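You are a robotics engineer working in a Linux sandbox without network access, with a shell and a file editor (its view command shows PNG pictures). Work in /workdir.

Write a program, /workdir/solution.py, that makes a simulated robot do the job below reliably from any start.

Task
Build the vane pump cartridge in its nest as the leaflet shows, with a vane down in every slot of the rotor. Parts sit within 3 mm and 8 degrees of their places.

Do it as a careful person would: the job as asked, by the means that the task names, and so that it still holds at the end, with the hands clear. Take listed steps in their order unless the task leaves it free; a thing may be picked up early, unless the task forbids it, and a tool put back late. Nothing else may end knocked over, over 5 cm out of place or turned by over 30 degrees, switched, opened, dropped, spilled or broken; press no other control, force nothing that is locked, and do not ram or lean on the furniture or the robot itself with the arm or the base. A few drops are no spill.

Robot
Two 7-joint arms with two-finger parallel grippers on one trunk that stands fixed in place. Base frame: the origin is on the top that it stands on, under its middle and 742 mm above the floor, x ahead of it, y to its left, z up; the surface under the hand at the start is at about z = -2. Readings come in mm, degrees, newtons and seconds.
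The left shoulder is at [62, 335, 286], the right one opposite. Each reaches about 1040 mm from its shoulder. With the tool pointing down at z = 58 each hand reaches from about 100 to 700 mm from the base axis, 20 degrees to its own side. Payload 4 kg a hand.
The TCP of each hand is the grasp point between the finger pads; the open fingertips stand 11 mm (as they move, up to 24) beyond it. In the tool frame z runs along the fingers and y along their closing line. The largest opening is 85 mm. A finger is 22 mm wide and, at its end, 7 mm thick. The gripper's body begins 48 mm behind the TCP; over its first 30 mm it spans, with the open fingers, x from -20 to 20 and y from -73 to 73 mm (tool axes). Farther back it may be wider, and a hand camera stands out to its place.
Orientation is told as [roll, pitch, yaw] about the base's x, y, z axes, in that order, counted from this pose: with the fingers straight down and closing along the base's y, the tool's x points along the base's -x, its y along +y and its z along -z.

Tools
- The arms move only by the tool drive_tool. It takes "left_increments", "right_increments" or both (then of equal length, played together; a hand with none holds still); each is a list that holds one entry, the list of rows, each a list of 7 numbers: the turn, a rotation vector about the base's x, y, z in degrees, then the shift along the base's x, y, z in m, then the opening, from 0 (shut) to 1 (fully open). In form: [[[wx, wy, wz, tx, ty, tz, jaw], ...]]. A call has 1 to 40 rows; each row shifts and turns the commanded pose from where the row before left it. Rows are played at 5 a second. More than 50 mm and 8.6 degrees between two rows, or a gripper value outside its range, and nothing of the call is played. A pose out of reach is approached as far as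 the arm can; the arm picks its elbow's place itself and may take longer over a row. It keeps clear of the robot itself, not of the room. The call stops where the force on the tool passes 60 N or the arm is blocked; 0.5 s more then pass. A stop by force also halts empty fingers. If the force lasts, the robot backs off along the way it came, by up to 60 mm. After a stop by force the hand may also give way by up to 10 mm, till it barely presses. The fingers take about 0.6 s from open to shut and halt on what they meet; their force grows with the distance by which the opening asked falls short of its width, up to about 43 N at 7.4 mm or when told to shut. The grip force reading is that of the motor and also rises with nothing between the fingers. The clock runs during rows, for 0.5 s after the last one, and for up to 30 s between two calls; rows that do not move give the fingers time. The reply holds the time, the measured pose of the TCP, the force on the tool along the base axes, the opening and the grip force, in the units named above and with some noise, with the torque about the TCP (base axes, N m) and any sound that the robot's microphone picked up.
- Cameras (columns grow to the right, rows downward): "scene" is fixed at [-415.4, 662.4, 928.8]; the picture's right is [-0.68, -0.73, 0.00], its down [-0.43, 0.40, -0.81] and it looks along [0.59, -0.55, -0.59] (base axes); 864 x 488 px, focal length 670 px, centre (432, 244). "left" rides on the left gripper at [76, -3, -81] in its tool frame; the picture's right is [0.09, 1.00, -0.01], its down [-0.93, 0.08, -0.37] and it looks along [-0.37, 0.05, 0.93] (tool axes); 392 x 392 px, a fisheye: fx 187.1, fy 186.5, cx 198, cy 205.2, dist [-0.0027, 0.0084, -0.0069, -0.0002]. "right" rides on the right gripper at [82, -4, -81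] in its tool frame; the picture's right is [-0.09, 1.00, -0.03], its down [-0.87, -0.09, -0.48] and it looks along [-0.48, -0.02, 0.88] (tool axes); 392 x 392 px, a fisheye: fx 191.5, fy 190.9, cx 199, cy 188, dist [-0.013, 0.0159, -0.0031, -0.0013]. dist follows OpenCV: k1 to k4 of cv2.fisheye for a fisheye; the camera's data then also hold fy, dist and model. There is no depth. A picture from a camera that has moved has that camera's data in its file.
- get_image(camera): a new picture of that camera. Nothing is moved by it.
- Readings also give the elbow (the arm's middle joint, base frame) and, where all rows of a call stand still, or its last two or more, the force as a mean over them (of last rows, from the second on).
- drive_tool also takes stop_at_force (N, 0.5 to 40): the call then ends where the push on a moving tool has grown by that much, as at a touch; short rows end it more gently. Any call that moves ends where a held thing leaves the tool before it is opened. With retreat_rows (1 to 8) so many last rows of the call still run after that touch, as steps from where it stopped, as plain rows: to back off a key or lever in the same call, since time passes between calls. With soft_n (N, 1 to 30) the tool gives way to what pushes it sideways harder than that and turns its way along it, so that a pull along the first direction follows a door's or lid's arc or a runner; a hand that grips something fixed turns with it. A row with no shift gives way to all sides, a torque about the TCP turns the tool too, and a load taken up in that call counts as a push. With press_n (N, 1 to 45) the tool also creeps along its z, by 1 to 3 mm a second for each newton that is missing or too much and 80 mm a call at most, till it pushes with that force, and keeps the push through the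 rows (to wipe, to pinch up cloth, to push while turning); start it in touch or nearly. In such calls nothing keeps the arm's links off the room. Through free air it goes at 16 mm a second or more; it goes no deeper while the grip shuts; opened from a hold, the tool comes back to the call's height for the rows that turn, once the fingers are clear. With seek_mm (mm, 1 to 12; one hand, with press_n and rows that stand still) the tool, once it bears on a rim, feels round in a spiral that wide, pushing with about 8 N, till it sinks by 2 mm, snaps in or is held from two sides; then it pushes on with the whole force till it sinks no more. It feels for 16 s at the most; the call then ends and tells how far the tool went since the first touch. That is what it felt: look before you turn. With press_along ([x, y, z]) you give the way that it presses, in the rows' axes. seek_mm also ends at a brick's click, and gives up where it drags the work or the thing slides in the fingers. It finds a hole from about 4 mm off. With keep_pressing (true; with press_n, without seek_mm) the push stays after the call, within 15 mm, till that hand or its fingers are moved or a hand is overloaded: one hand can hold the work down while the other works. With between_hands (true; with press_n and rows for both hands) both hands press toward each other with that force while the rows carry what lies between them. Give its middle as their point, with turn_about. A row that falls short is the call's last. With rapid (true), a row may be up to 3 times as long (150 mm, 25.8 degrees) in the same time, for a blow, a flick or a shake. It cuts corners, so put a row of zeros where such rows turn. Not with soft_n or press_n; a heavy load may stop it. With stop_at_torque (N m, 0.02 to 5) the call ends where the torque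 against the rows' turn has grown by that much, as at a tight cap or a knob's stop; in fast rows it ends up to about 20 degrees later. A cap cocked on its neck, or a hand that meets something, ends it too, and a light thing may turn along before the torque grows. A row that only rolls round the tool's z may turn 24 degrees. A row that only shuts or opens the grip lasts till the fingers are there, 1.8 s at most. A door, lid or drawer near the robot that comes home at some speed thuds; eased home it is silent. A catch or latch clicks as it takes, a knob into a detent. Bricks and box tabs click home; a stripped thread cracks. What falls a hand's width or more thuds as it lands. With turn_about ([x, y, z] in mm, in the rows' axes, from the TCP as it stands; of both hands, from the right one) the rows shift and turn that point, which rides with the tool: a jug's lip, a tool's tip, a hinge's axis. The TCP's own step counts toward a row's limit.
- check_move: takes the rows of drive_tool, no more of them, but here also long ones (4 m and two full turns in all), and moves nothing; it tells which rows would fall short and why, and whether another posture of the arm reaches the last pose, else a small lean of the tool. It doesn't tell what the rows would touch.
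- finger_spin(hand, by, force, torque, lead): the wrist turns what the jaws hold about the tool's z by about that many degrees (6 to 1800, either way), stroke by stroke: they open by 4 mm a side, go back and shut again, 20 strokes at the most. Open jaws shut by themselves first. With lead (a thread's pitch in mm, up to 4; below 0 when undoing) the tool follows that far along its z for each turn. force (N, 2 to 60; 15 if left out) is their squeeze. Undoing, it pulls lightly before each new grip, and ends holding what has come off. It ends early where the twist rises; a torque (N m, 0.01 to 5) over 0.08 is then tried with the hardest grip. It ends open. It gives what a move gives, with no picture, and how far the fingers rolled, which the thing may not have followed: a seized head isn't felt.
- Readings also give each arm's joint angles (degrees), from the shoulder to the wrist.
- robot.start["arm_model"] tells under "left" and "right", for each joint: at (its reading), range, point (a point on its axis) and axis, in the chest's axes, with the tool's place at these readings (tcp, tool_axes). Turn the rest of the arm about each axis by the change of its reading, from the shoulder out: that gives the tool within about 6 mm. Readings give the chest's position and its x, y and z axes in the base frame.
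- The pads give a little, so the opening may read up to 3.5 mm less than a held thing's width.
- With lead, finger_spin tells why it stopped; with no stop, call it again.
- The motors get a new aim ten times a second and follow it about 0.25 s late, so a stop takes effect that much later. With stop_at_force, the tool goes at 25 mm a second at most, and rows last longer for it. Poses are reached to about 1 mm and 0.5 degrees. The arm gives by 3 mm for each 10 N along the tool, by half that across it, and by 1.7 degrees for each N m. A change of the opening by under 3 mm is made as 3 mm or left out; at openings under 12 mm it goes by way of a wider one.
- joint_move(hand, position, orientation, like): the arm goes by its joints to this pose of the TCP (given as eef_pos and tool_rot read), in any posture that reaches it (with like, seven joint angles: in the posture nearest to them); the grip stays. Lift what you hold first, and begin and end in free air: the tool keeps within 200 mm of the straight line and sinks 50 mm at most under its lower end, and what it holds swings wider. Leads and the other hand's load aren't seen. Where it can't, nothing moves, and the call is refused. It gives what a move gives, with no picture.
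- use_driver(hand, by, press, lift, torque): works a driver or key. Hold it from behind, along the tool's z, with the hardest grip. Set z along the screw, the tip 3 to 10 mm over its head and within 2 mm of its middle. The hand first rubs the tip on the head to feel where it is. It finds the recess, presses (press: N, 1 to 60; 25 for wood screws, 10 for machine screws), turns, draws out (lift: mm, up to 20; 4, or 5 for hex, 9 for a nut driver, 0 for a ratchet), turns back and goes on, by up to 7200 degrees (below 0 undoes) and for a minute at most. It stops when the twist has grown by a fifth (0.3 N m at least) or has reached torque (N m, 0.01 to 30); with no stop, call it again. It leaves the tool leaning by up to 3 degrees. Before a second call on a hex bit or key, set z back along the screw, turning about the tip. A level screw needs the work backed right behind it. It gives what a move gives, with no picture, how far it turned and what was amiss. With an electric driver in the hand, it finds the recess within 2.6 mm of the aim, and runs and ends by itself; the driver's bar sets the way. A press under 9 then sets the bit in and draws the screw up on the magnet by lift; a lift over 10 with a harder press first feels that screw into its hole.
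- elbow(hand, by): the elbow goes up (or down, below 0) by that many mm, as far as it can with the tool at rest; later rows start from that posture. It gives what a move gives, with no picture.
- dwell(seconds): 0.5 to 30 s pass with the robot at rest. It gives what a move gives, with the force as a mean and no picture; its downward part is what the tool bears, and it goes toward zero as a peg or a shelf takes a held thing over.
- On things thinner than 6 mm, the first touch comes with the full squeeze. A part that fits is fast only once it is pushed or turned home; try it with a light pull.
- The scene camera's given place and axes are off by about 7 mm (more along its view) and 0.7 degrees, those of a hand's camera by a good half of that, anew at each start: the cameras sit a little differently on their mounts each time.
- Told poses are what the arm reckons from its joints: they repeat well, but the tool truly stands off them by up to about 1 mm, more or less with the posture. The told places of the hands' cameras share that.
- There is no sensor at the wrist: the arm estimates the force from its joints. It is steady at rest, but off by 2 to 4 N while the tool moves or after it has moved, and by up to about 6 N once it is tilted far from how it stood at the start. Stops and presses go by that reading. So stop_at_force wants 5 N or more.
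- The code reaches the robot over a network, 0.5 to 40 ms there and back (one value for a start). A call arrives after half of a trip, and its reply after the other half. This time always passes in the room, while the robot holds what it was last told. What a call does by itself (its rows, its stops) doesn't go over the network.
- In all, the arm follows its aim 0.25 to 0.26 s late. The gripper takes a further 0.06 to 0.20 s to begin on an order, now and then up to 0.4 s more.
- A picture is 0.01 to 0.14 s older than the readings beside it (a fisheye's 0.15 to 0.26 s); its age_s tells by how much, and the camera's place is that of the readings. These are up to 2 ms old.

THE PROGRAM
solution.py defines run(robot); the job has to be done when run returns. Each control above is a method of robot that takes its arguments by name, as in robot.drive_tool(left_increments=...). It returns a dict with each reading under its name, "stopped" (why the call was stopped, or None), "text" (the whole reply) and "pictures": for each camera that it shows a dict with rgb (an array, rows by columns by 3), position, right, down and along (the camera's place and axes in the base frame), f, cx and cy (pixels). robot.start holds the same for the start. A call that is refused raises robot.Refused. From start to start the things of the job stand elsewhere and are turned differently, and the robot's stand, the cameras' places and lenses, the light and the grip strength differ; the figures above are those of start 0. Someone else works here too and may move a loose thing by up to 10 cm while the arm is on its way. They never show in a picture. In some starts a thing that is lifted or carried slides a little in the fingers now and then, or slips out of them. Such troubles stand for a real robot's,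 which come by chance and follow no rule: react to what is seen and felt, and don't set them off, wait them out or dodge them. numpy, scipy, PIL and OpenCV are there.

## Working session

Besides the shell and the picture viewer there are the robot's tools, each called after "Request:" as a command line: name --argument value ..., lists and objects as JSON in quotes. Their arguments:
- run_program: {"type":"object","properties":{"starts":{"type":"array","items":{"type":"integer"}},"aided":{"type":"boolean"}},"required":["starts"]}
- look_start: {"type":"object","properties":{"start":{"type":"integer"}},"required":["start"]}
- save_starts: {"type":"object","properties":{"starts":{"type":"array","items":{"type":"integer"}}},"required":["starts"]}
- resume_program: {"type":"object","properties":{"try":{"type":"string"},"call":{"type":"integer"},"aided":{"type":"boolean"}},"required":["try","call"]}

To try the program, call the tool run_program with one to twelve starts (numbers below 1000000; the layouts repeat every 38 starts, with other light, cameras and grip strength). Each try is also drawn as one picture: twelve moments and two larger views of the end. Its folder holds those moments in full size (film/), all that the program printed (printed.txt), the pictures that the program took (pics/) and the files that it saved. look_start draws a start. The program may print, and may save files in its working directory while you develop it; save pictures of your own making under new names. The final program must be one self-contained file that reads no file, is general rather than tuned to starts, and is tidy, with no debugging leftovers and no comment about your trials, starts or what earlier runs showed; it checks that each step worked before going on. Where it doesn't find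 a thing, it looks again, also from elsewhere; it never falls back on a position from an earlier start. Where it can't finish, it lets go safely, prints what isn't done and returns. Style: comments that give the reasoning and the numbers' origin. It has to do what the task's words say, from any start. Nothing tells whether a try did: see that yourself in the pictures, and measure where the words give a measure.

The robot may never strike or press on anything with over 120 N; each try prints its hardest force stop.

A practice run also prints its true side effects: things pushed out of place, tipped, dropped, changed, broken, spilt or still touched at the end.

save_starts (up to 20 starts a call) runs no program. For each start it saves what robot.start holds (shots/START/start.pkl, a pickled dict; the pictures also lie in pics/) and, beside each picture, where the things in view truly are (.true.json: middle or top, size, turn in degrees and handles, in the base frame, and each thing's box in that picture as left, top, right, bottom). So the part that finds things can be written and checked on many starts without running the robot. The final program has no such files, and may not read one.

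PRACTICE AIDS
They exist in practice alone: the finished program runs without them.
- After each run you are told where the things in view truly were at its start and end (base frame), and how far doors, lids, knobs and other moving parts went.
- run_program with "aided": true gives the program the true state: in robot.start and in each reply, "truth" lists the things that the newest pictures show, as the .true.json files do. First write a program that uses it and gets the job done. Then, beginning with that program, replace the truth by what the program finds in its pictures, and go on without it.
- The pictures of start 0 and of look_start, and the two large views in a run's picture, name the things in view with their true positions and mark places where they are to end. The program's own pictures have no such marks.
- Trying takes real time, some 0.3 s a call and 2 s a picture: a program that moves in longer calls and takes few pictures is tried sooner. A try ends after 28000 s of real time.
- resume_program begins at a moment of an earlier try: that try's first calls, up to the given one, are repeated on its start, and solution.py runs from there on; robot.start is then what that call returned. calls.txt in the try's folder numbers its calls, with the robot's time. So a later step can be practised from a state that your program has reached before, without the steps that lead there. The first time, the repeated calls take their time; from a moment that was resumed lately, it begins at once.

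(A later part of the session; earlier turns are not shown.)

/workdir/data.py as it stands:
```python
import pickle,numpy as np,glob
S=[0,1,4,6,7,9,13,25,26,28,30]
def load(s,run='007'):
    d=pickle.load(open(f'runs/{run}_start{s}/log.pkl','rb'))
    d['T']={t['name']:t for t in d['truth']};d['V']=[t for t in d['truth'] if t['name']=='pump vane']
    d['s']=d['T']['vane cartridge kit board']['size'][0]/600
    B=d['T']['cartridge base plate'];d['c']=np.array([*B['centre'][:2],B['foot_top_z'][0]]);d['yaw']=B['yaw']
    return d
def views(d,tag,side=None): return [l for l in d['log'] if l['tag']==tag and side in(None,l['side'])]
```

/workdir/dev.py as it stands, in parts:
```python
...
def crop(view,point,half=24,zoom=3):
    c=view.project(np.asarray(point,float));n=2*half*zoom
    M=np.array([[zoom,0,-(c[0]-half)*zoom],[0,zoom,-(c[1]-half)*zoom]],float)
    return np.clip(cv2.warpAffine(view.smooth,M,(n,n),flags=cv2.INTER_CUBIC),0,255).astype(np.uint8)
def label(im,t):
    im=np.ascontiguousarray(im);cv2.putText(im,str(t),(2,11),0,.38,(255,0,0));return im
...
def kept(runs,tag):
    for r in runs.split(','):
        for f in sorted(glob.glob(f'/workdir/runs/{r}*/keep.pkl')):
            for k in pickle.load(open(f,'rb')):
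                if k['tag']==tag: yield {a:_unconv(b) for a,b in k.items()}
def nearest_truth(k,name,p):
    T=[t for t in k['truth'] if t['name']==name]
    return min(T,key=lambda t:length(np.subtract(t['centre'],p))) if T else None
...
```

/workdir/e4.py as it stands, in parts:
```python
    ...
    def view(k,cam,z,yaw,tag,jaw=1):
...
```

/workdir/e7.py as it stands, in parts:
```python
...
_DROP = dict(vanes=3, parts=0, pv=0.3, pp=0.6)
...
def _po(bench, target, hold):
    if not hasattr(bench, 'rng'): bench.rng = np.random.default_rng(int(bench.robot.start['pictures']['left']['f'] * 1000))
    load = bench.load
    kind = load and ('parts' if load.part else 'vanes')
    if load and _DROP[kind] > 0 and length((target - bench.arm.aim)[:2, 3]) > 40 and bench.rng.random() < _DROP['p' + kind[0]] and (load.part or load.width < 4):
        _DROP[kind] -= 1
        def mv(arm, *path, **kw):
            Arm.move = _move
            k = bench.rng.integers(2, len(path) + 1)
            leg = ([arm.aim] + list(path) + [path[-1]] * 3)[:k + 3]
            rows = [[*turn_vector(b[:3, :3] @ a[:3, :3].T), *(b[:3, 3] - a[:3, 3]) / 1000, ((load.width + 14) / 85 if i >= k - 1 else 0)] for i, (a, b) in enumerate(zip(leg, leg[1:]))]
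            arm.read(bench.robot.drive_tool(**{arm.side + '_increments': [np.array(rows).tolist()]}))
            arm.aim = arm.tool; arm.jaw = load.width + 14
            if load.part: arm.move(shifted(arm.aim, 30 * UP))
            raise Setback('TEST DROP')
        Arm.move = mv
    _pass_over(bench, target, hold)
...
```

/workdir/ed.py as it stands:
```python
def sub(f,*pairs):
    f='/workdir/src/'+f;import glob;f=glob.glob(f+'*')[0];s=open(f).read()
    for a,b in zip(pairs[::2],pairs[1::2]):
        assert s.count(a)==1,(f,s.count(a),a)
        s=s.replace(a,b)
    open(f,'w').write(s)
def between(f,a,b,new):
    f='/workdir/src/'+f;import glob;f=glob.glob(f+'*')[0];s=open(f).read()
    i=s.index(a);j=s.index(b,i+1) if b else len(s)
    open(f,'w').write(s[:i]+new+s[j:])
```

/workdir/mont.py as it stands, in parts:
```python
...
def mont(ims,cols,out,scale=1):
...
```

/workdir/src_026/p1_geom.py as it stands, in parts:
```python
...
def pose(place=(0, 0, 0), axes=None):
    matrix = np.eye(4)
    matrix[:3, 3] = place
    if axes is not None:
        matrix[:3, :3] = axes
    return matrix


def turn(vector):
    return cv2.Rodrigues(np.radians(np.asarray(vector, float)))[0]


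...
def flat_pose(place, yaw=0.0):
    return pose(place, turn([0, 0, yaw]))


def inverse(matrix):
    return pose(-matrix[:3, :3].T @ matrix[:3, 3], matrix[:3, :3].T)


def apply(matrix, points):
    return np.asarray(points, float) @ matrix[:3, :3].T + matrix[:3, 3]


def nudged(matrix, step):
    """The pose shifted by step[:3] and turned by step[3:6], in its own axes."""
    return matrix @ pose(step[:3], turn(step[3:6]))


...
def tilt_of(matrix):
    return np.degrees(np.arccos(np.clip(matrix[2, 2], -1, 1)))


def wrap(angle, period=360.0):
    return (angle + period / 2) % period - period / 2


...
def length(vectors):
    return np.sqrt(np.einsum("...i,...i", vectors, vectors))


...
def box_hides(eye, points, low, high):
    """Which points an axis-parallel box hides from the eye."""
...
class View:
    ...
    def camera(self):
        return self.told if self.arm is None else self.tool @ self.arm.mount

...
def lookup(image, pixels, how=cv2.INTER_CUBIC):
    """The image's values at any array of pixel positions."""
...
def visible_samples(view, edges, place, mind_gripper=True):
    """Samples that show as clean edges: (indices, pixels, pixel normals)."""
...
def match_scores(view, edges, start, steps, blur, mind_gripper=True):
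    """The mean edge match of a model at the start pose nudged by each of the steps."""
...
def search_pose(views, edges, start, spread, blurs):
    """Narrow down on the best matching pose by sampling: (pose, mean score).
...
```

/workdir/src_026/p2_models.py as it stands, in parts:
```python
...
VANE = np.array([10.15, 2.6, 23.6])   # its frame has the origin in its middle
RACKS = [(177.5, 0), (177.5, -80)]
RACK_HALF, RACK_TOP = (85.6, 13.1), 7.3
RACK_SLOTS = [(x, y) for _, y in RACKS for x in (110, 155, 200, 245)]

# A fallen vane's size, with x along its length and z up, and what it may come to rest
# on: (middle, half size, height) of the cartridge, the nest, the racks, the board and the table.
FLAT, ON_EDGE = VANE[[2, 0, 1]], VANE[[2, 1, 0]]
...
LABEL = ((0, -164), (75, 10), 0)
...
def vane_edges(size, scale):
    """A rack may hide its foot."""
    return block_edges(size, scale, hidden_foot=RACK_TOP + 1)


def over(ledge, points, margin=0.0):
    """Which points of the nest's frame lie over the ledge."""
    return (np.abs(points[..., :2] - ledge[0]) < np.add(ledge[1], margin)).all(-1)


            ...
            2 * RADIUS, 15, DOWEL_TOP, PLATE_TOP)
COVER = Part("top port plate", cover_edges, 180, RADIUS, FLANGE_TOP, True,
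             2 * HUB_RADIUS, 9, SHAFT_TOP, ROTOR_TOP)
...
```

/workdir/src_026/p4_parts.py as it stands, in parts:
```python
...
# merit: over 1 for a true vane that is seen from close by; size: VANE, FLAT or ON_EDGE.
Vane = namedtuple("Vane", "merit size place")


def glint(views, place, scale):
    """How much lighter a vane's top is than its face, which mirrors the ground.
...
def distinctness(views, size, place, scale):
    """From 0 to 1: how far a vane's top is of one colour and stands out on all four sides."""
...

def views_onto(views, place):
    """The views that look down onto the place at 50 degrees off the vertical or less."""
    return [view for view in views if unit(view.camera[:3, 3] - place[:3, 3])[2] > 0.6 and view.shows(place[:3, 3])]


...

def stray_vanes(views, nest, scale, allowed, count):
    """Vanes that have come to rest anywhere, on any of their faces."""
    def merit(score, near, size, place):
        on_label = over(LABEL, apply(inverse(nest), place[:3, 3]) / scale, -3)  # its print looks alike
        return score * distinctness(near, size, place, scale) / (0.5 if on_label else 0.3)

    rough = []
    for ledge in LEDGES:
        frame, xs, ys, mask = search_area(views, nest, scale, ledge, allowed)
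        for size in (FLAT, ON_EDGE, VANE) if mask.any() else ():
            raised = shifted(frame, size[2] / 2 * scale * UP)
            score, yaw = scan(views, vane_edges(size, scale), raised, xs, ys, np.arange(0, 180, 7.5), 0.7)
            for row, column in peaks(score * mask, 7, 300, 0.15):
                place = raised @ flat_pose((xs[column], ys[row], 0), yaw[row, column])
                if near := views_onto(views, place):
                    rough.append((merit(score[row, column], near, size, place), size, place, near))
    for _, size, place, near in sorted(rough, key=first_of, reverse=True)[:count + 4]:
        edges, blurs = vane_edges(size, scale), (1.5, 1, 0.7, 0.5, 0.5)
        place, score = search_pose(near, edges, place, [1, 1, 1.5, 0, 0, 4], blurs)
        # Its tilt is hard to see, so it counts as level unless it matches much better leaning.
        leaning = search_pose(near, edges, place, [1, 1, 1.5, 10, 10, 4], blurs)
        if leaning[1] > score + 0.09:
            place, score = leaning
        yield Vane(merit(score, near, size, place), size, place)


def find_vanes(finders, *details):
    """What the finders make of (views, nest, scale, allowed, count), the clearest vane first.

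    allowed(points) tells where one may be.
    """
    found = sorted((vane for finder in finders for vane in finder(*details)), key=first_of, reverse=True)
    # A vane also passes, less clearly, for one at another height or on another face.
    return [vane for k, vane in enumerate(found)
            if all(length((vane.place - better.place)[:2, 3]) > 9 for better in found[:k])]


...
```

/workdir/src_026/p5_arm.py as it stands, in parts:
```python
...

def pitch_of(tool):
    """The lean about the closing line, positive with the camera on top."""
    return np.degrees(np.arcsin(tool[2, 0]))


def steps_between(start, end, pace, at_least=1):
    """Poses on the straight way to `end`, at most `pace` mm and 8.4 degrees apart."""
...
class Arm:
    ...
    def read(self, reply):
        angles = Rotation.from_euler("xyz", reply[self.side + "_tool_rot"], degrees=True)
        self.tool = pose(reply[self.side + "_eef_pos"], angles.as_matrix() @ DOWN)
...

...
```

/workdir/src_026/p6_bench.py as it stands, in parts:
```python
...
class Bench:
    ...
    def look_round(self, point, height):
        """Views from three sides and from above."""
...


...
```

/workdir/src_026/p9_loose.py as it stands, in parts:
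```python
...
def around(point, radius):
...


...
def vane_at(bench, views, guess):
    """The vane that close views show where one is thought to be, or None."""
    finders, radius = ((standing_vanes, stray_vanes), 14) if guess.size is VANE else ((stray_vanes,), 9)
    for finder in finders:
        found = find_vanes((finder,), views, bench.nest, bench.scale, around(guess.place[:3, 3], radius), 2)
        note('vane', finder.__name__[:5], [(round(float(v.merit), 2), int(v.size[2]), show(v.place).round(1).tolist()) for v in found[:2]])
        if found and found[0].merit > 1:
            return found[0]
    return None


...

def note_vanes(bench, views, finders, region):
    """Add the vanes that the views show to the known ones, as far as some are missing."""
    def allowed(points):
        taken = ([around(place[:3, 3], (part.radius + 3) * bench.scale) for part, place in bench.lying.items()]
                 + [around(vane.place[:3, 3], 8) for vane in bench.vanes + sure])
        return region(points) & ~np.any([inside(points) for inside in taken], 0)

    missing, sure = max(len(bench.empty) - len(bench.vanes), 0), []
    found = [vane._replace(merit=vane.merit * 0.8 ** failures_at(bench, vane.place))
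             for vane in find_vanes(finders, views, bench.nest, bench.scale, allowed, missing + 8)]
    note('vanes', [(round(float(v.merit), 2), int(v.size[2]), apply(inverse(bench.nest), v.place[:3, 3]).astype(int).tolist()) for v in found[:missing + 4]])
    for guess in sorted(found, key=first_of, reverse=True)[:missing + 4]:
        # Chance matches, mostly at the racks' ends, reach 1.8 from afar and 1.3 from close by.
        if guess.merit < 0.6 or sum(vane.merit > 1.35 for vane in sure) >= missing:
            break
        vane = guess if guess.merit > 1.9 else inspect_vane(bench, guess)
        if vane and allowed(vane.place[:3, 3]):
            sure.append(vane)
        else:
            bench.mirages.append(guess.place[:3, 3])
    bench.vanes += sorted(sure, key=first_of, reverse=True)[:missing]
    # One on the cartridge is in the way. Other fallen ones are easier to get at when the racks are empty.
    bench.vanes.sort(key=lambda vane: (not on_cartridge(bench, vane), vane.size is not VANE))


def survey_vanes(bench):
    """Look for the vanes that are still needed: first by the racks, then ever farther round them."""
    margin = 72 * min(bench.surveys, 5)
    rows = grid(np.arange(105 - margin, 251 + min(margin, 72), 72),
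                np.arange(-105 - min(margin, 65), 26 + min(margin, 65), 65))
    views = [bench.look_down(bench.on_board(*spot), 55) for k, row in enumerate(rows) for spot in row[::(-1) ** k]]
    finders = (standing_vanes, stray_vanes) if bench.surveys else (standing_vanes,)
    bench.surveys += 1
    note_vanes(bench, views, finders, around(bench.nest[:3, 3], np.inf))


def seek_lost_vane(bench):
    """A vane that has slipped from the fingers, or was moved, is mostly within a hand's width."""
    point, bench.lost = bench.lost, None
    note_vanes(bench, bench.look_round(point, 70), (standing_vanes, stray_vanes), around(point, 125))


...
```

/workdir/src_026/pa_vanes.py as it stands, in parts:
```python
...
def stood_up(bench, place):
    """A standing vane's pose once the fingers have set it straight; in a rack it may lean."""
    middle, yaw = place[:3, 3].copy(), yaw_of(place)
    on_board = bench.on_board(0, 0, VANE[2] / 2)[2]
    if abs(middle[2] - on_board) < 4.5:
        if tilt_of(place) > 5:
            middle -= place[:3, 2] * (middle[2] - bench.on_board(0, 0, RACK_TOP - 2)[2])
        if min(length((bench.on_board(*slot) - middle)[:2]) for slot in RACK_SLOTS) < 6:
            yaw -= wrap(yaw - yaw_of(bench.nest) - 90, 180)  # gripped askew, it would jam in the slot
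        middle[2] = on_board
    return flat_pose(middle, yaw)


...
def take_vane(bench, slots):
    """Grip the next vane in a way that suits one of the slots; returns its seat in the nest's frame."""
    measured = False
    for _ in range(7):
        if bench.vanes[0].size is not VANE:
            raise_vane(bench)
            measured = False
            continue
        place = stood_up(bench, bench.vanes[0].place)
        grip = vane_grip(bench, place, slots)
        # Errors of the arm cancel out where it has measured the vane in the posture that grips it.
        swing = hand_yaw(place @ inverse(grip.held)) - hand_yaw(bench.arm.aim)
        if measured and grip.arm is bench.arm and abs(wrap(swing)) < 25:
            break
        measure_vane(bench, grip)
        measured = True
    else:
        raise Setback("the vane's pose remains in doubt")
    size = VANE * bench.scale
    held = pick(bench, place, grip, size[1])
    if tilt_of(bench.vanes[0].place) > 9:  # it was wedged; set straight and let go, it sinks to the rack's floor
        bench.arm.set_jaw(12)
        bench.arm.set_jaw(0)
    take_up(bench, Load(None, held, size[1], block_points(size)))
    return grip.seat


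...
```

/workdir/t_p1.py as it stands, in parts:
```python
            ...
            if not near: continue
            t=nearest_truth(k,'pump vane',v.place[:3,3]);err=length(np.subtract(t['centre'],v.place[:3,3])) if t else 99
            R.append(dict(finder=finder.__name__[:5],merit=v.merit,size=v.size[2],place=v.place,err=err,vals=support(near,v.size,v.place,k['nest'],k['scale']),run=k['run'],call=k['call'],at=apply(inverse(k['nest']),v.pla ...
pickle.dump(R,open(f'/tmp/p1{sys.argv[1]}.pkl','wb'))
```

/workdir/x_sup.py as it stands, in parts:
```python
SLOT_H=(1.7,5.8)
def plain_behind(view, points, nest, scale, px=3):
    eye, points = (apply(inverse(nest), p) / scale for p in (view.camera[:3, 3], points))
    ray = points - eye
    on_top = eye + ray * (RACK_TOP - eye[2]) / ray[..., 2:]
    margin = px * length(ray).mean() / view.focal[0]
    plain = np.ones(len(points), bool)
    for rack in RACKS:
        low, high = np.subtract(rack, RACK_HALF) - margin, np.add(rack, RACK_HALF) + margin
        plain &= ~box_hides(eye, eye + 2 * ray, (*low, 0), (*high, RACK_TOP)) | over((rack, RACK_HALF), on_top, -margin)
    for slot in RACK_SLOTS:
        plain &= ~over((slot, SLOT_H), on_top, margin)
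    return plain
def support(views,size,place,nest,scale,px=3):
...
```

```bash
cd /workdir && cat > t_p2.py <<'E'
from dev import *
exec(open('x_sup.py').read())
import itertools,collections
R=sum((pickle.load(open(f'/tmp/p1{x}.pkl','rb')) for x in 'ab'),[])
D=collections.defaultdict(list)
for r in R: D[r['run'],r['call']].append(r)
SZ={23:VANE,2:FLAT,10:ON_EDGE}
for k in itertools.chain(kept('013,014,016,017','vane'),kept('023,024,026','vane_at')):
    for r in D[k['run'],k['call']]:
        near=views_onto(k['views'],r['place'])
        r['alt']={px:support(near,SZ[int(r['size'])],r['place'],k['nest'],k['scale'],px) for px in (3,4,5,6)}
pickle.dump(R,open('/tmp/p2.pkl','wb'))
E
cat > t_p2r.py <<'E'
import pickle,numpy as np
np.set_printoptions(suppress=True,linewidth=200,precision=2)
R=pickle.load(open('/tmp/p2.pkl','rb'))
R=[r for r in R if 70<r['at'][0]<285 and -115<r['at'][1]<35]
for px in R[0]['alt']:
  for c in (.012,.02):
    for r in R: v=r['alt'][px];r['s']=np.sum(v**4/(v**4+c**4))/(len(v)+10)
    T=sorted([r for r in R if r['err']<3],key=lambda r:r['s']);F=sorted([r for r in R if r['err']>22],key=lambda r:-r['s'])
    print(px,c,'T',np.array([r['s'] for r in T[:8]]),np.percentile([r['s'] for r in T],[5,50]),'F',np.array([r['s'] for r in F[:8]]),np.percentile([r['s'] for r in F],[90]))
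E
python - <<'E'
s=open('/workdir/x_sup.py').read()
s=s.replace("margin = px * length(ray).mean() / view.focal[0]","margin = px * length(ray).mean() / view.focal[0] + np.array([2.0,0])")
s=s.replace("plain &= ~over((slot, SLOT_H), on_top, margin)","plain &= ~over((slot, SLOT_H), on_top, margin-(1,0))")
open('/workdir/x_sup.py','w').write(s)
E
time python t_p2.py; python t_p2r.py
```

```text
3 0.012 T [0.49 0.51 0.51 0.52 0.53 0.54 0.55 0.55] [0.64 0.81] F [0.41 0.39 0.37 0.36 0.25 0.24 0.23 0.23] [0.12]
3 0.02 T [0.3  0.34 0.35 0.36 0.37 0.4  0.42 0.42] [0.47 0.71] F [0.41 0.37 0.33 0.32 0.24 0.18 0.18 0.16] [0.09]
4 0.012 T [0.4  0.44 0.47 0.5  0.5  0.5  0.53 0.54] [0.6  0.78] F [0.33 0.29 0.28 0.24 0.22 0.17 0.17 0.16] [0.07]
4 0.02 T [0.26 0.27 0.33 0.35 0.38 0.38 0.39 0.39] [0.42 0.67] F [0.29 0.29 0.23 0.17 0.16 0.12 0.12 0.08] [0.03]
5 0.012 T [0.37 0.43 0.43 0.46 0.46 0.46 0.46 0.46] [0.52 0.75] F [0.23 0.22 0.13 0.1  0.09 0.07 0.06 0.06] [0.04]
5 0.02 T [0.2  0.23 0.27 0.27 0.27 0.29 0.3  0.31] [0.38 0.63] F [0.09 0.06 0.06 0.06 0.05 0.05 0.03 0.02] [0.01]
6 0.012 T [0.   0.   0.26 0.26 0.32 0.33 0.33 0.34] [0.44 0.71] F [0.23 0.22 0.14 0.11 0.06 0.06 0.05 0.05] [0.03]
6 0.02 T [0.   0.   0.13 0.14 0.17 0.17 0.21 0.21] [0.31 0.61] F [0.06 0.06 0.06 0.04 0.01 0.01 0.01 0.01] [0.01]
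real	0m17.256s
user	0m16.315s
sys	0m0.975s
```

```bash
cd /workdir && cat > t_p3.py <<'E'
from dev import *
exec(open('x_sup.py').read())
import itertools,collections
R=pickle.load(open(f'/tmp/p1{sys.argv[1]}.pkl','rb'))
D=collections.defaultdict(list)
for r in R: D[r['run'],r['call']].append(r)
O=[];Z=np.zeros((1,6))
def nov(near,p,k):
    v=support(near,VANE,p,k['nest'],k['scale'],4);return np.sum(v**4/(v**4+.012**4))/(len(v)+10)
for k in kept('013,014,016,017','vane') if sys.argv[1]=='a' else kept('023,024,026','vane_at'):
    for r in D[k['run'],k['call']][:1]:
        if r['finder']!='stand' or r['err']>14: continue
        near=views_onto(k['views'],r['place']);e=vane_edges(VANE,k['scale'])
        sc=lambda p:np.mean([match_scores(w,e,p,Z,0.5)[0] for w in near])
        p,s=search_pose(near,e,r['place'],[1.5,1.5,2,7,12,4],(1.5,1,.7,.5,.5,.5))
        t=nearest_truth(k,'pump vane',p[:3,3])
        O.append((r['run'],r['call'],r['merit'],sc(r['place']),sc(p),nov(near,r['place'],k),nov(near,p,k),np.degrees(np.arcsin(p[2,0])),r['err'],length(np.subtract(t['centre'],p[:3,3]))))
pickle.dump(O,open(f'/tmp/p3{sys.argv[1]}.pkl','wb'))
E
time (python t_p3.py a & python t_p3.py b; wait)
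python - <<'E'
import pickle,numpy as np
np.set_printoptions(suppress=True,linewidth=200,precision=2)
O=sum((pickle.load(open(f'/tmp/p3{x}.pkl','rb')) for x in 'ab'),[])
print(len(O),np.percentile([abs(o[7]) for o in O],[50,75,90,99]))
for o in sorted(O,key=lambda o:o[3]-o[4])[:25]: print(o[:2],np.array(o[2:]))
print()
for o in sorted(O,key=lambda o:-abs(o[7]))[:25]: print(o[:2],np.array(o[2:]))
E
```

```text
382 [ 2.05  4.62 30.53 67.38]
('026/200', 487) [  0.41   0.18   0.53   0.7    0.89 -45.12   4.56   1.22]
('026/208', 450) [  0.5    0.15   0.38   0.37   0.63 -81.29  12.46  10.65]
('024/133', 685) [ 0.98  0.25  0.48  0.7   0.87 41.77  3.93  1.31]
('024/133', 658) [ 0.55  0.17  0.37  0.49  0.73 33.02  8.74  5.67]
('026/220', 545) [ 1.32  0.24  0.43  0.02  0.5   6.14 10.95 15.11]
('026/220', 794) [ 1.2   0.21  0.4   0.51  0.74 -2.27  8.99  8.17]
('024/116', 1053) [ 0.27  0.17  0.35  0.53  0.8  67.55 12.01 12.02]
('024/116', 1353) [  1.15   0.26   0.44   0.64   0.8  -60.77   9.21  12.05]
('026/220', 456) [ 0.57  0.22  0.38  0.83  0.86 24.71  2.65  2.15]
('024/116', 1081) [ 0.6   0.16  0.32  0.48  0.71 38.   12.31 10.21]
('024/116', 1025) [ 0.57  0.16  0.31  0.46  0.72 35.06 13.45 10.3 ]
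('024/133', 237) [  0.49   0.26   0.4    0.43   0.62 -60.61  10.11   8.49]
('024/116', 914) [  0.5    0.2    0.34   0.54   0.7  -28.84  10.54   5.96]
('024/139', 527) [  0.67   0.17   0.31   0.43   0.48 -24.04   9.78  10.97]
('024/139', 432) [  0.6    0.15   0.29   0.41   0.49 -26.15  10.21  10.19]
('024/131', 660) [ 0.67  0.2   0.33  0.53  0.61 41.59  7.63  6.82]
('024/116', 1189) [  0.78   0.17   0.31   0.5    0.54 -72.32  10.89  11.44]
('023/118', 357) [ 0.42  0.2   0.33  0.47  0.57 29.16 11.14  9.88]
('024/133', 558) [  0.81   0.25   0.38   0.6    0.65 -20.34  10.4   10.16]
('024/116', 1297) [  0.7    0.2    0.33   0.57   0.63 -31.25  10.86   7.22]
('024/116', 1239) [  0.66   0.18   0.31   0.49   0.55 -67.34  10.85  12.53]
('024/130', 423) [ 0.58  0.19  0.31  0.46  0.56 22.81  9.33  9.09]
('024/116', 970) [  0.54   0.14   0.25   0.52   0.6  -33.51  13.29  11.16]
('024/116', 432) [ 0.63  0.22  0.33  0.62  0.73 -7.    9.51  3.73]
('024/133', 433) [ 0.57  0.2   0.3   0.47  0.71 29.81 13.11  9.5 ]

('026/208', 450) [  0.5    0.15   0.38   0.37   0.63 -81.29  12.46  10.65]
('024/116', 675) [  0.86   0.3    0.4    0.75   0.79 -73.92   8.87  13.57]
('024/116', 1189) [  0.78   0.17   0.31   0.5    0.54 -72.32  10.89  11.44]
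('024/116', 1053) [ 0.27  0.17  0.35  0.53  0.8  67.55 12.01 12.02]
('024/116', 1239) [  0.66   0.18   0.31   0.49   0.55 -67.34  10.85  12.53]
('024/116', 1398) [  0.57   0.22   0.31   0.52   0.52 -65.73  10.53  15.16]
('024/116', 1287) [  0.91   0.26   0.27   0.62   0.52 -64.16  10.12  21.66]
('024/131', 390) [ 1.03  0.17  0.24  0.48  0.6  61.49 11.17 15.82]
('024/116', 1353) [  1.15   0.26   0.44   0.64   0.8  -60.77   9.21  12.05]
('024/133', 237) [  0.49   0.26   0.4    0.43   0.62 -60.61  10.11   8.49]
('026/198', 438) [  0.63   0.25   0.31   0.64   0.66 -60.1   13.99  10.45]
('024/130', 1208) [  1.08   0.31   0.39   0.62   0.74 -55.64   7.9   11.23]
('024/116', 1326) [  0.67   0.24   0.32   0.66   0.81 -52.52  12.17  14.46]
('024/130', 961) [ 0.55  0.16  0.25  0.39  0.61 50.33 13.05  7.73]
('024/116', 1268) [ 1.08  0.29  0.34  0.67  0.79 50.06  9.84 14.62]
('024/131', 488) [  0.75   0.18   0.24   0.33   0.52 -48.33  13.68   9.6 ]
('026/208', 384) [  0.54   0.16   0.23   0.38   0.53 -47.51  12.73   7.35]
('026/200', 487) [  0.41   0.18   0.53   0.7    0.89 -45.12   4.56   1.22]
('024/116', 536) [  0.88   0.23   0.33   0.61   0.76 -44.12  12.62   7.23]
('026/205', 360) [ 0.56  0.18  0.24  0.48  0.58 42.77 11.    6.17]
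('024/116', 1316) [  0.71   0.22   0.3    0.52   0.68 -42.24   9.92   6.79]
('024/133', 685) [ 0.98  0.25  0.48  0.7   0.87 41.77  3.93  1.31]
('024/131', 660) [ 0.67  0.2   0.33  0.53  0.61 41.59  7.63  6.82]
('026/204', 318) [  0.52   0.17   0.23   0.38   0.47 -40.76  10.22   8.75]
('023/118', 329) [  1.13   0.26   0.33   0.66   0.6  -39.34  13.11  10.37]
real	0m44.235s
user	1m3.455s
sys	0m0.779s
```

```bash
cd /workdir && cat > t.py <<'E'
from dev import *
ims=[]
for k in kept('024,026','vane_at'):
    if (k['run'],k['call']) in (('026/200',487),('024/133',685),('024/133',658),('026/220',794),('026/208',450)):
        t=nearest_truth(k,'pump vane',k['guess'][2][:3,3]);print(k['run'],k['call'],apply(inverse(k['nest']),t['centre'])/k['scale'],{a:b for a,b in t.items() if a not in('box',)})
        ims+=[label(crop(v,t['centre'],36,3),k['run']+' %d'%k['call']) for v in (k['views']*2)[:4]]
mont(ims,4,'v/a.png')
E
python t.py
```

```text
024/133 658 [-40.42 -66.02   4.86] {'name': 'pump vane', 'centre': [261.0, 71.0, 16.0], 'size': [11.0, 3.0, 25.0], 'yaw': 3.0, 'tilt': 90, 'foot_top_z': [11.0, 22.0]}
024/133 685 [-149.67  -21.95    4.86] {'name': 'pump vane', 'centre': [303.0, 188.0, 16.0], 'size': [11.0, 3.0, 25.0], 'yaw': 3.0, 'tilt': 90, 'foot_top_z': [11.0, 22.0]}
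026/200 487 [-121.45    4.74    4.94] {'name': 'pump vane', 'centre': [321.0, 149.0, 15.0], 'size': [9.0, 2.0, 22.0], 'yaw': 175.0, 'tilt': 90, 'foot_top_z': [11.0, 20.0]}
026/208 450 [  17.91 -110.15    2.71] {'name': 'pump vane', 'centre': [209.0, -31.0, 14.0], 'size': [10.0, 3.0, 24.0], 'yaw': 28.0, 'tilt': 90, 'foot_top_z': [12.0, 15.0]}
026/220 794 [169.8  -75.6    9.09] {'name': 'pump vane', 'centre': [231.0, -198.0, 12.0], 'size': [9.0, 2.0, 22.0], 'yaw': -176.0, 'tilt': 90, 'foot_top_z': [11.0, 13.0]}
```

View /workdir/v/a.png

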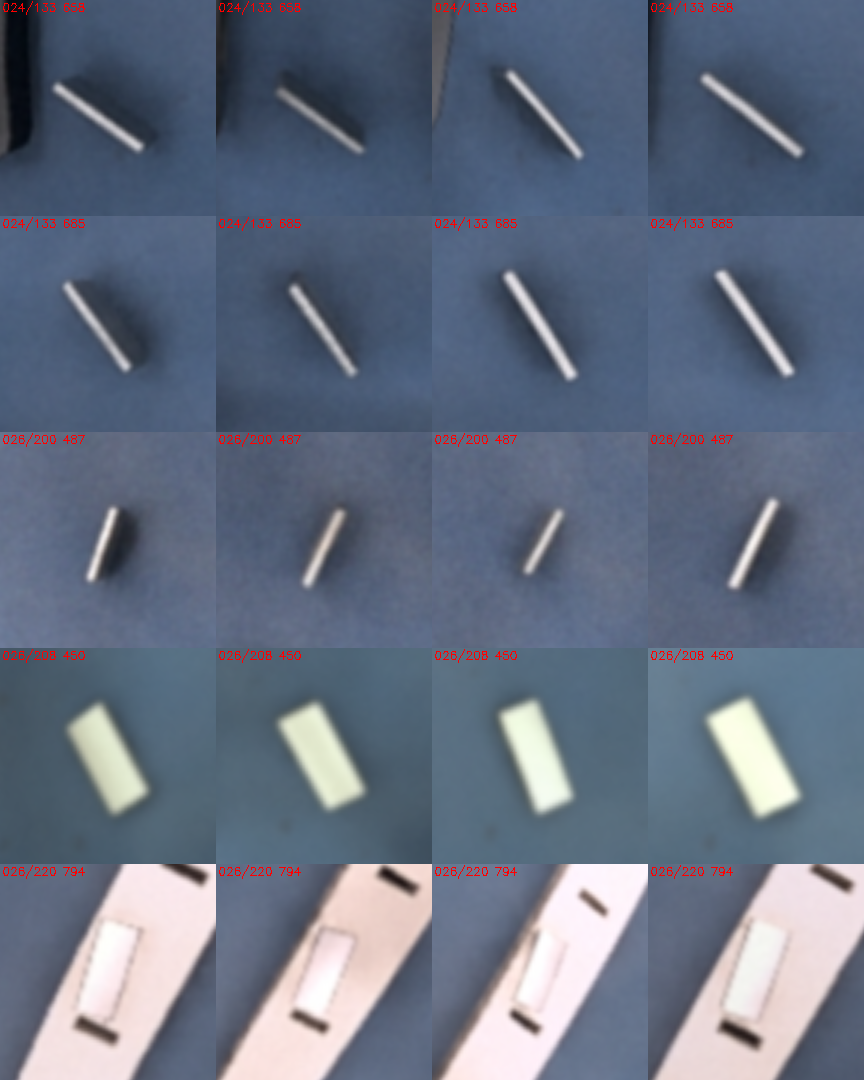

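```bash
cd /workdir && python - <<'E'
from ed import *
sub('p2',"""RACK_SLOTS = [(x, y) for _, y in RACKS for x in (110, 155, 200, 245)]
""","""RACK_SLOTS = [(x, y) for _, y in RACKS for x in (110, 155, 200, 245)]
RACK_SLOT_HALF = (1.7, 5.8)
""")
sub('p4','''def views_onto(views, place):''','''def clear_of_racks(view, points, nest, scale):
    """Which points are seen at least 4 pixels off the racks' edges and slots."""
    eye, points = (apply(inverse(nest), each) / scale for each in (view.camera[:3, 3], points))
    ray = points - eye
    on_top = eye + ray * (RACK_TOP - eye[2]) / ray[:, 2:]
    margin = 4 * length(ray).mean() / view.focal[0] + np.array([2.0, 0])  # an error of scale counts along x
    clear = [~over((slot, RACK_SLOT_HALF), on_top, margin - (1, 0)) for slot in RACK_SLOTS]
    for rack in RACKS:
        low, high = rack - margin - RACK_HALF, rack + margin + RACK_HALF
        clear.append(over((rack, RACK_HALF), on_top, -margin)
                     | ~box_hides(eye, eye + 2 * ray, (*low, 0), (*high, RACK_TOP)))
    return np.all(clear, 0)


def own_edges(views, vane, nest, scale):
    """The share of a vane's edges that show sharply where no edge of a rack could pass for them.

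    It is 0.4 or more on a vane, and mostly under 0.1 on a chance match with a rack.
    """
    edges, stations, marks = vane_edges(vane.size, scale), np.arange(-3.0, 4)[:, None], []
    for view in views_onto(views, vane.place):
        index, pixels, normals = visible_samples(view, edges, vane.place)
        spots, along = pixels[:, None] + stations * normals[:, None], normals[:, None, ::-1] * (1, -1)
        shades = np.log(np.maximum(sum(lookup(view.smooth, spots + k * along) for k in (-1, 0, 1)) / 3, 0) + 8)
        # A soft shadow is an even slope; grain departs from that by under half a percent.
        slope = (shades * stations).sum(1, keepdims=True) / (stations ** 2).sum()
        sharp = np.sqrt((shades - slope * stations).var(1).mean(1)) > 0.012
        marks += list(sharp[clear_of_racks(view, apply(vane.place, edges.points), nest, scale)[index]])
    return sum(marks) / (len(marks) + 10)


def views_onto(views, place):''',
'''def stray_vanes(views, nest, scale, allowed, count):''','''def wedged_vanes(views, nest, scale, allowed, _):
    """Vanes that have dropped back into a rack's slot with one corner, and lean on the slot's end."""
    edges, still = vane_edges(VANE, scale), np.zeros((1, 6))
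    from_rim = pose(np.array([-VANE[0] / 2, 0, VANE[2] / 2 - 6.5]) * scale)  # so far it sinks before it jams
    for slot in RACK_SLOTS:
        mouth = nest @ pose(np.multiply((*slot, RACK_TOP), scale))
        if allowed(mouth[:3, 3]) and (near := views_onto(views, mouth)):
            starts = [mouth @ flat_pose(0, yaw) @ pose((RACK_SLOT_HALF[1] * scale, 0, 0), turn((0, lean, 0)))
                      @ from_rim for yaw in (90, -90) for lean in range(16, 57, 5)]
            start = max(starts, key=lambda each: sum(match_scores(view, edges, each, still, 1.5) for view in near))
            place, score = search_pose(near, edges, start, [1, 1.2, 1, 3, 3, 2], (1.5, 1, 0.7, 0.5, 0.5))
            if abs(pitch_of(place)) > WEDGED:
                yield Vane(score / 0.25, VANE, place)


def stray_vanes(views, nest, scale, allowed, count):''',
'''        on_label = over(LABEL, apply(inverse(nest), place[:3, 3]) / scale, -3)  # its print looks alike
        return score * distinctness(near, size, place, scale) / (0.5 if on_label else 0.3)
''','''        # The label's print looks much like a vane, whereas on a white rack a vane stands out little.
        spot = apply(inverse(nest), place[:3, 3]) / scale
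        on_rack = size is FLAT and any(over((rack, RACK_HALF), spot) for rack in RACKS)
        usual = 0.5 if over(LABEL, spot, -3) else 0.18 if on_rack else 0.3
        return score * distinctness(near, size, place, scale) / usual
''',
'''Vane = namedtuple("Vane", "merit size place")
''','''Vane = namedtuple("Vane", "merit size place")
WEDGED = 13.0  # leaning farther in its own plane, a vane no longer reaches the floor of a rack's slot
''')
between('p4','def find_vanes(','    # A vane also passes','''def find_vanes(finders, views, nest, scale, allowed, count):
    """What the finders make of the views, the clearest vane first. allowed(points) tells where one may be."""
    found = [vane._replace(merit=vane.merit * min(own_edges(views, vane, nest, scale) / 0.35, 1))
             for finder in finders for vane in finder(views, nest, scale, allowed, count)]
    found.sort(key=first_of, reverse=True)
''')
sub('p5','''def pitch_of(tool):
    """The lean about the closing line, positive with the camera on top."""
    return np.degrees(np.arcsin(tool[2, 0]))


''','')
sub('p1','''def wrap(angle''','''def pitch_of(matrix):
    """The lean about its own y. A hand's is positive with the camera on top."""
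    return np.degrees(np.arcsin(matrix[2, 0]))


def wrap(angle''')
E
cat > t_p4.py <<'E'
from dev import *
import itertools,collections
R=pickle.load(open(f'/tmp/p1{sys.argv[1]}.pkl','rb'))
D=collections.defaultdict(list)
for r in R: D[r['run'],r['call']].append(r)
O=[];SZ={23:VANE,2:FLAT,10:ON_EDGE}
for k in kept('013,014,016,017','vane') if sys.argv[1]=='a' else kept('023,024,026','vane_at'):
    g=k['guess'];place=g[2] if isinstance(g,tuple) else g
    for r in D[k['run'],k['call']]: r['own']=own_edges(k['views'],Vane(1,SZ[int(r['size'])],r['place']),k['nest'],k['scale'])
    for v in find_vanes((wedged_vanes,),k['views'],k['nest'],k['scale'],around(place[:3,3],14),2):
        t=nearest_truth(k,'pump vane',v.place[:3,3]);err=length(np.subtract(t['centre'],v.place[:3,3])) if t else 99
        st=[r['merit'] for r in D[k['run'],k['call']] if r['finder']=='stand'][:1]
        O.append((k['run'],k['call'],v.merit,err,pitch_of(v.place),t.get('tilt',0) if t else 0,st[0] if st else 0,glint(views_onto(k['views'],v.place),v.place,k['scale'])))
pickle.dump((R,O),open(f'/tmp/p4{sys.argv[1]}.pkl','wb'))
E
time (python t_p4.py a & python t_p4.py b; wait)
cat > t_p4r.py <<'E'
import pickle,numpy as np
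np.set_printoptions(suppress=True,linewidth=200,precision=2)
X=[pickle.load(open(f'/tmp/p4{x}.pkl','rb')) for x in 'ab'];R=X[0][0]+X[1][0];O=X[0][1]+X[1][1]
R=[r for r in R if 70<r['at'][0]<285 and -115<r['at'][1]<35]
print('T',np.sort([r['own'] for r in R if r['err']<3])[:12]);print('F',np.sort([r['own'] for r in R if r['err']>22])[::-1][:12])
print(len(O))
for o in sorted(O,key=lambda o:-o[2])[:20]: print(o[:2],np.array(o[2:]))
E
python t_p4r.py
```

```text
T [0.39 0.45 0.5  0.5  0.5  0.5  0.52 0.55 0.56 0.57 0.59 0.6 ]
F [0.32 0.25 0.23 0.18 0.17 0.16 0.15 0.14 0.12 0.12 0.11 0.1 ]
204
('026/220', 456) [  1.71   0.84 -22.61  19.     0.57  -0.04]
('026/220', 834) [  1.65   0.68 -20.26  19.     1.06  -0.09]
('026/220', 898) [  1.57   0.12 -20.38  19.     0.57  -0.04]
('026/220', 488) [  1.57   1.03 -18.39  19.     1.23   0.09]
('026/220', 265) [  1.57   0.07 -19.87  20.     1.37   0.04]
('026/220', 521) [  1.54   0.14 -21.66  19.     0.4    0.02]
('026/220', 770) [  1.47   0.4  -20.44  19.     0.66  -0.09]
('026/220', 699) [  1.41   1.25 -22.71  19.     1.38   0.18]
('026/220', 1018) [  1.22   0.5  -16.37  19.     1.05   0.08]
('016/93', 267) [  1.12   2.67 -26.21   0.     3.35   0.06]
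('024/131', 364) [  1.11   1.68 -15.1    0.     3.12   0.2 ]
('016/117', 258) [  1.03   0.93 -50.26   0.     1.8   -0.24]
('024/130', 345) [  0.98   2.33 -40.18   0.     2.33  -0.61]
('024/131', 298) [  0.97   4.61 -41.71   0.     2.77   0.01]
('026/200', 218) [  0.95   1.07 -40.31   0.     2.77  -0.62]
('016/120', 120) [  0.94   3.56 -31.28   0.     1.96   0.01]
('013/44', 119) [  0.92   3.91 -49.29   7.     2.45   0.02]
('016/114', 205) [  0.89   1.71 -39.67   0.     2.18  -0.76]
('016/123', 156) [  0.87   1.94 -34.01   0.     2.12   0.04]
('024/116', 310) [  0.87   3.09 -39.09   0.     2.06   0.02]
real	0m32.583s
user	0m48.787s
sys	0m1.481s
```

```bash
cd /workdir && python - <<'E'
from ed import *
sub('p4',"score / 0.25, VANE","score / 0.23, VANE",
'''def find_vanes(finders''','''UPRIGHT, FALLEN = (standing_vanes, wedged_vanes), (stray_vanes,)


def find_vanes(finders''')
sub('p9','''    finders, radius = ((standing_vanes, stray_vanes), 14) if guess.size is VANE else ((stray_vanes,), 9)
    for finder in finders:
        found = find_vanes((finder,), views,''','''    rounds, radius = ((UPRIGHT, FALLEN), 14) if guess.size is VANE else ((FALLEN,), 9)
    for finders in rounds:
        found = find_vanes(finders, views,''',"finder.__name__[:5]","finders[0].__name__[:5]",
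"finders = (standing_vanes, stray_vanes) if bench.surveys else (standing_vanes,)","finders = UPRIGHT + FALLEN if bench.surveys else (standing_vanes,)",
"bench.look_round(point, 70), (standing_vanes, stray_vanes),","bench.look_round(point, 70), UPRIGHT + FALLEN,")
sub('pa','''    on_board = bench.on_board(0, 0, VANE[2] / 2)[2]
''','''    if abs(pitch_of(place)) > WEDGED:
        return nudged(flat_pose(middle, yaw), (0, 0, 0, 0, -pitch_of(place), 0))
    on_board = bench.on_board(0, 0, VANE[2] / 2)[2]
''','''    if tilt_of(bench.vanes[0].place) > 9:  # it was wedged; set straight and let go, it sinks to the rack's floor''',
'''    if tilt_of(inverse(place) @ bench.vanes[0].place) > 9:  # set straight and let go, it sinks to the rack's floor''')
E
cat > t_p5.py <<'E'
from dev import *
O=[]
for k in kept('013,014,016,017','survey') if sys.argv[1]=='a' else kept('023,024,026','note_vanes'):
    n=len(k['views'])
    if n>9: continue
    c=np.mean([v.camera[:3,3] for v in k['views']],0)
    if n==4 and not over(((180,-40),(130,90)),apply(inverse(k['nest']),c)/k['scale']): continue
    if k['run'] in('026/220','024/116','024/130') and k['call']>650: continue
    f=find_vanes((standing_vanes,) if n==9 else UPRIGHT+FALLEN,k['views'],k['nest'],k['scale'],around(c,np.inf if n==9 else 125),16)
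    T=np.unique([t['centre'] for t in k['truth'] if t['name']=='pump vane' and length(np.subtract(t['centre'],k['nest'][:3,3])[:2])>30 and length(np.subtract(t['centre'],c)[:2])<(999 if n==9 else 110)],axis=0).reshape(-1,3)
    tm=[max([v.merit for v in f if length(v.place[:3,3]-t)<7],default=0) for t in T]
    AT=np.array([t['centre'] for t in k['truth'] if t['name'] in('pump vane','top port plate')]+[[0,0,0]])
    fm=[v.merit for v in f if length(v.place[:3,3]-AT).min()>7 and all(length(np.subtract(t['centre'],v.place[:3,3]))>35 for t in k['truth'] if t['name']=='top port plate')]
    print(k['run'],k['call'],n,np.sort(tm),np.array(fm[:3]),flush=True)
E
time (python t_p5.py a >/tmp/a.txt & python t_p5.py b >/tmp/b.txt; wait); cat /tmp/a.txt /tmp/b.txt
```

```text
013/39 123 9 [1.37 1.81 1.87 1.89 1.97 2.39 2.65 2.73] [0.7  0.61 0.55]
013/44 113 9 [2.36 2.46 2.53 2.53 2.56 2.57 2.63 2.95] [0.94 0.67 0.62]
013/45 121 9 [2.14 2.18 2.27 2.51 2.74 2.81 2.82 2.85] [1.53 0.09]
013/47 119 9 [0.76 1.07 1.1  1.36 1.37 1.56 1.73 1.91] [1.13 0.69 0.08]
013/51 128 9 [1.83 1.93 1.97 2.01 2.05 2.46 2.52 3.36] [1.07 0.86 0.76]
013/63 119 9 [2.14 2.38 2.39 2.42 2.42 2.43 2.52 2.8 ] [0.78 0.51 0.13]
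013/64 134 9 [1.58 2.03 2.11 2.4  2.44 2.61 2.86 2.89] [0.6  0.55 0.42]
013/66 119 9 [1.94 2.3  2.35 2.36 2.38 2.39 2.39 2.58] [0.75 0.37 0.06]
014/90 140 9 [2.32 2.43 2.46 2.54 2.56 2.64 2.66] [2.49 0.64 0.62]
014/91 127 9 [2.06 2.22 2.24 2.5  2.6  2.66 2.73 2.8 ] [1.37 0.75 0.41]
016/100 125 9 [1.85 2.01 2.22 2.31 2.31 2.4  2.63 2.72] [1.   0.12 0.11]
016/114 125 9 [1.82 2.04 2.06 2.14 2.31 2.33 2.36 3.5 ] [0.88 0.62 0.24]
016/117 125 9 [1.71 1.78 1.79 1.85 1.92 2.14 2.42 2.87] [0.75 0.31 0.15]
016/120 114 9 [1.41 1.79 2.04 2.11 2.26 2.28 2.32 2.35] [0.66 0.61 0.51]
016/123 123 9 [1.34 1.51 1.54 1.81 1.97 2.06 2.2  2.35] [1.01 0.3  0.2 ]
016/93 126 9 [2.49 2.57 2.59 2.66 2.67 2.76 2.83] [2.57 1.13 1.1 ]
023/118 125 9 [1.62 2.22 2.51 2.52 2.57 2.68 2.77 3.41] [1.2  0.82 0.6 ]
023/118 179 4 [0.   1.46 2.09 2.74] [0.84 0.55 0.42]
023/118 296 4 [0.   0.53 3.32] [1.17 1.03 0.51]
024/116 119 9 [2.11 2.18 2.27 2.42 2.48 2.53 2.71 2.81] [0.96 0.44 0.3 ]
024/130 165 9 [1.53 2.12 2.27 2.45 2.57 2.63 2.7  2.83] [1.32 0.99 0.94]
024/130 193 4 [1.11 1.24 1.62 1.7  2.04 2.14 2.31 2.57] [1.69 1.59 1.35]
024/130 239 4 [1.52 1.54 1.89 2.25 2.43] [1.25 1.19 0.96]
024/130 508 4 [2.79] [1.42 1.4  1.34]
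024/130 525 4 [1.91] [1.21 0.84 0.57]
024/130 549 4 [] [0.64 0.32 0.21]
024/130 589 4 [] [0.8  0.67 0.51]
024/130 613 4 [] [1.16 0.97 0.53]
024/131 137 9 [2.23 2.43 2.49 2.52 2.59 2.59 2.75 2.92] [1.23 0.63 0.04]
024/131 312 4 [2.36 2.36 2.61 2.64] [0.52 0.18 0.18]
024/131 334 4 [2.03 2.39 2.46 2.48] [0.8  0.74 0.58]
024/133 158 9 [2.17 2.47 2.66 2.66 2.69 2.72 2.77 2.99] [1.08 0.82 0.6 ]
024/133 229 4 [1.82 1.95 2.   2.44] [0.9  0.85 0.68]
024/139 118 9 [1.77 1.95 2.4  2.6  2.74 2.81 2.91 3.05] [0.85 0.23 0.18]
024/139 183 4 [1.69 2.29 2.65 2.7 ] [1.05 0.78 0.7 ]
026/195 122 9 [1.88 2.04 2.09 2.1  2.22 2.32 2.35 2.83] [0.9  0.8  0.62]
026/198 122 9 [2.06 2.07 2.32 2.39 2.41 2.57 2.67 2.76] [0.63 0.42 0.35]
026/198 324 4 [] [0.77 0.22 0.15]
026/200 118 9 [1.13 1.59 1.69 1.89 2.01 2.27 2.59 2.65] [1.27 0.61 0.48]
026/204 124 9 [1.95 2.25 2.3  2.54 2.55 2.68 2.93 2.96] [0.81 0.79 0.72]
026/204 283 4 [1.43 2.72] [0.38 0.34 0.3 ]
026/205 116 9 [1.61 2.24 2.37 2.4  2.46 2.59 2.78 2.91] [0.95 0.67 0.56]
026/205 220 4 [1.91 2.27 2.46 2.48] [1.03 0.69 0.66]
026/208 128 9 [1.56 1.7  1.96 2.11 2.15 2.28 2.69 2.94] [1.   0.81 0.76]
026/208 164 4 [0.   1.06 1.24 1.39 1.75 2.07 2.09 2.54] [1.46 1.39 1.22]
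026/208 186 4 [0.68 1.25 1.58 1.75 1.91 2.13 2.56 2.64] [1.15 0.91 0.86]
026/220 119 9 [1.42 1.53 1.74 1.84 1.93 2.03 2.35 3.14] [1.12 0.52 0.25]
026/220 171 4 [0.   1.62 1.66 1.82] [0.58 0.34 0.29]
026/220 225 4 [1.19 1.21 1.5  1.61 1.63 1.67 2.02] [0.51 0.36 0.12]
026/220 337 4 [0.45 0.89 1.2  1.25 2.76] [0.49 0.37 0.32]
026/220 464 4 [1.4  1.98] [0.35 0.19 0.18]
026/220 529 4 [1.25 1.68] [0.97 0.2  0.15]
026/220 590 4 [1.61 1.8 ] [0.61 0.5  0.38]
026/220 646 4 [1.19 1.3 ] [0.51 0.32 0.18]
real	5m15.233s
user	7m28.171s
sys	0m0.933s
```

```bash
cd /workdir && sed -i 's/k = bench.rng.integers(2, len(path) + 1)/k = bench.rng.integers(1, 5) if _DROP.get("early") else bench.rng.integers(2, len(path) + 1)/' e7.py && printf '\n_DROP.update(vanes=3, parts=0, pv=0.3, early=True)\n' > e11.py && python - <<'E'
s=open('/workdir/e7.py').read()
s=s.replace("and (load.part or load.width < 4):","and (load.part or load.width < 4) and (not _DROP.get('early') or over(((177,-40),(90,60)),apply(inverse(bench.nest),bench.arm.aim[:3,3])/bench.scale)):")
open('/workdir/e7.py','w').write(s)
E
cat src/p*.py e7.py e11.py rec.py > solution.py && python -c "import runpy;runpy.run_path('solution.py')"; cat ev.py
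```

```text
"""short report of runs: python ev.py 013"""
import sys,glob,pickle,re,numpy as np
for f in sorted(glob.glob(f'runs/{sys.argv[1]}_start*'),key=lambda f:int(f.split('start')[1])):
    try: t=open(f+'/notes.txt').read();d=pickle.load(open(f+'/rec.pkl','rb'))
    except Exception as e: print(f,e);continue
    L=t.split('\n')
    print('==',f,len(d['log']),'calls','wiggles',sum('    w' in l for l in L),L[-2])
    for i,(n,k,r) in enumerate(d['log']):
        if r.get('stopped') or r.get('refused'): print('   [%d] stop:'%(i+1),r.get('stopped') or r.get('refused'))
        for l in r.get('text','').split('\n'):
            if re.search('sound|heard|thud|short',l): print('   [%d]'%(i+1),l[:150])
    for l in L:
        if re.search('SETBACK|Error|EVENT',l): print('  ',l[:170])
```

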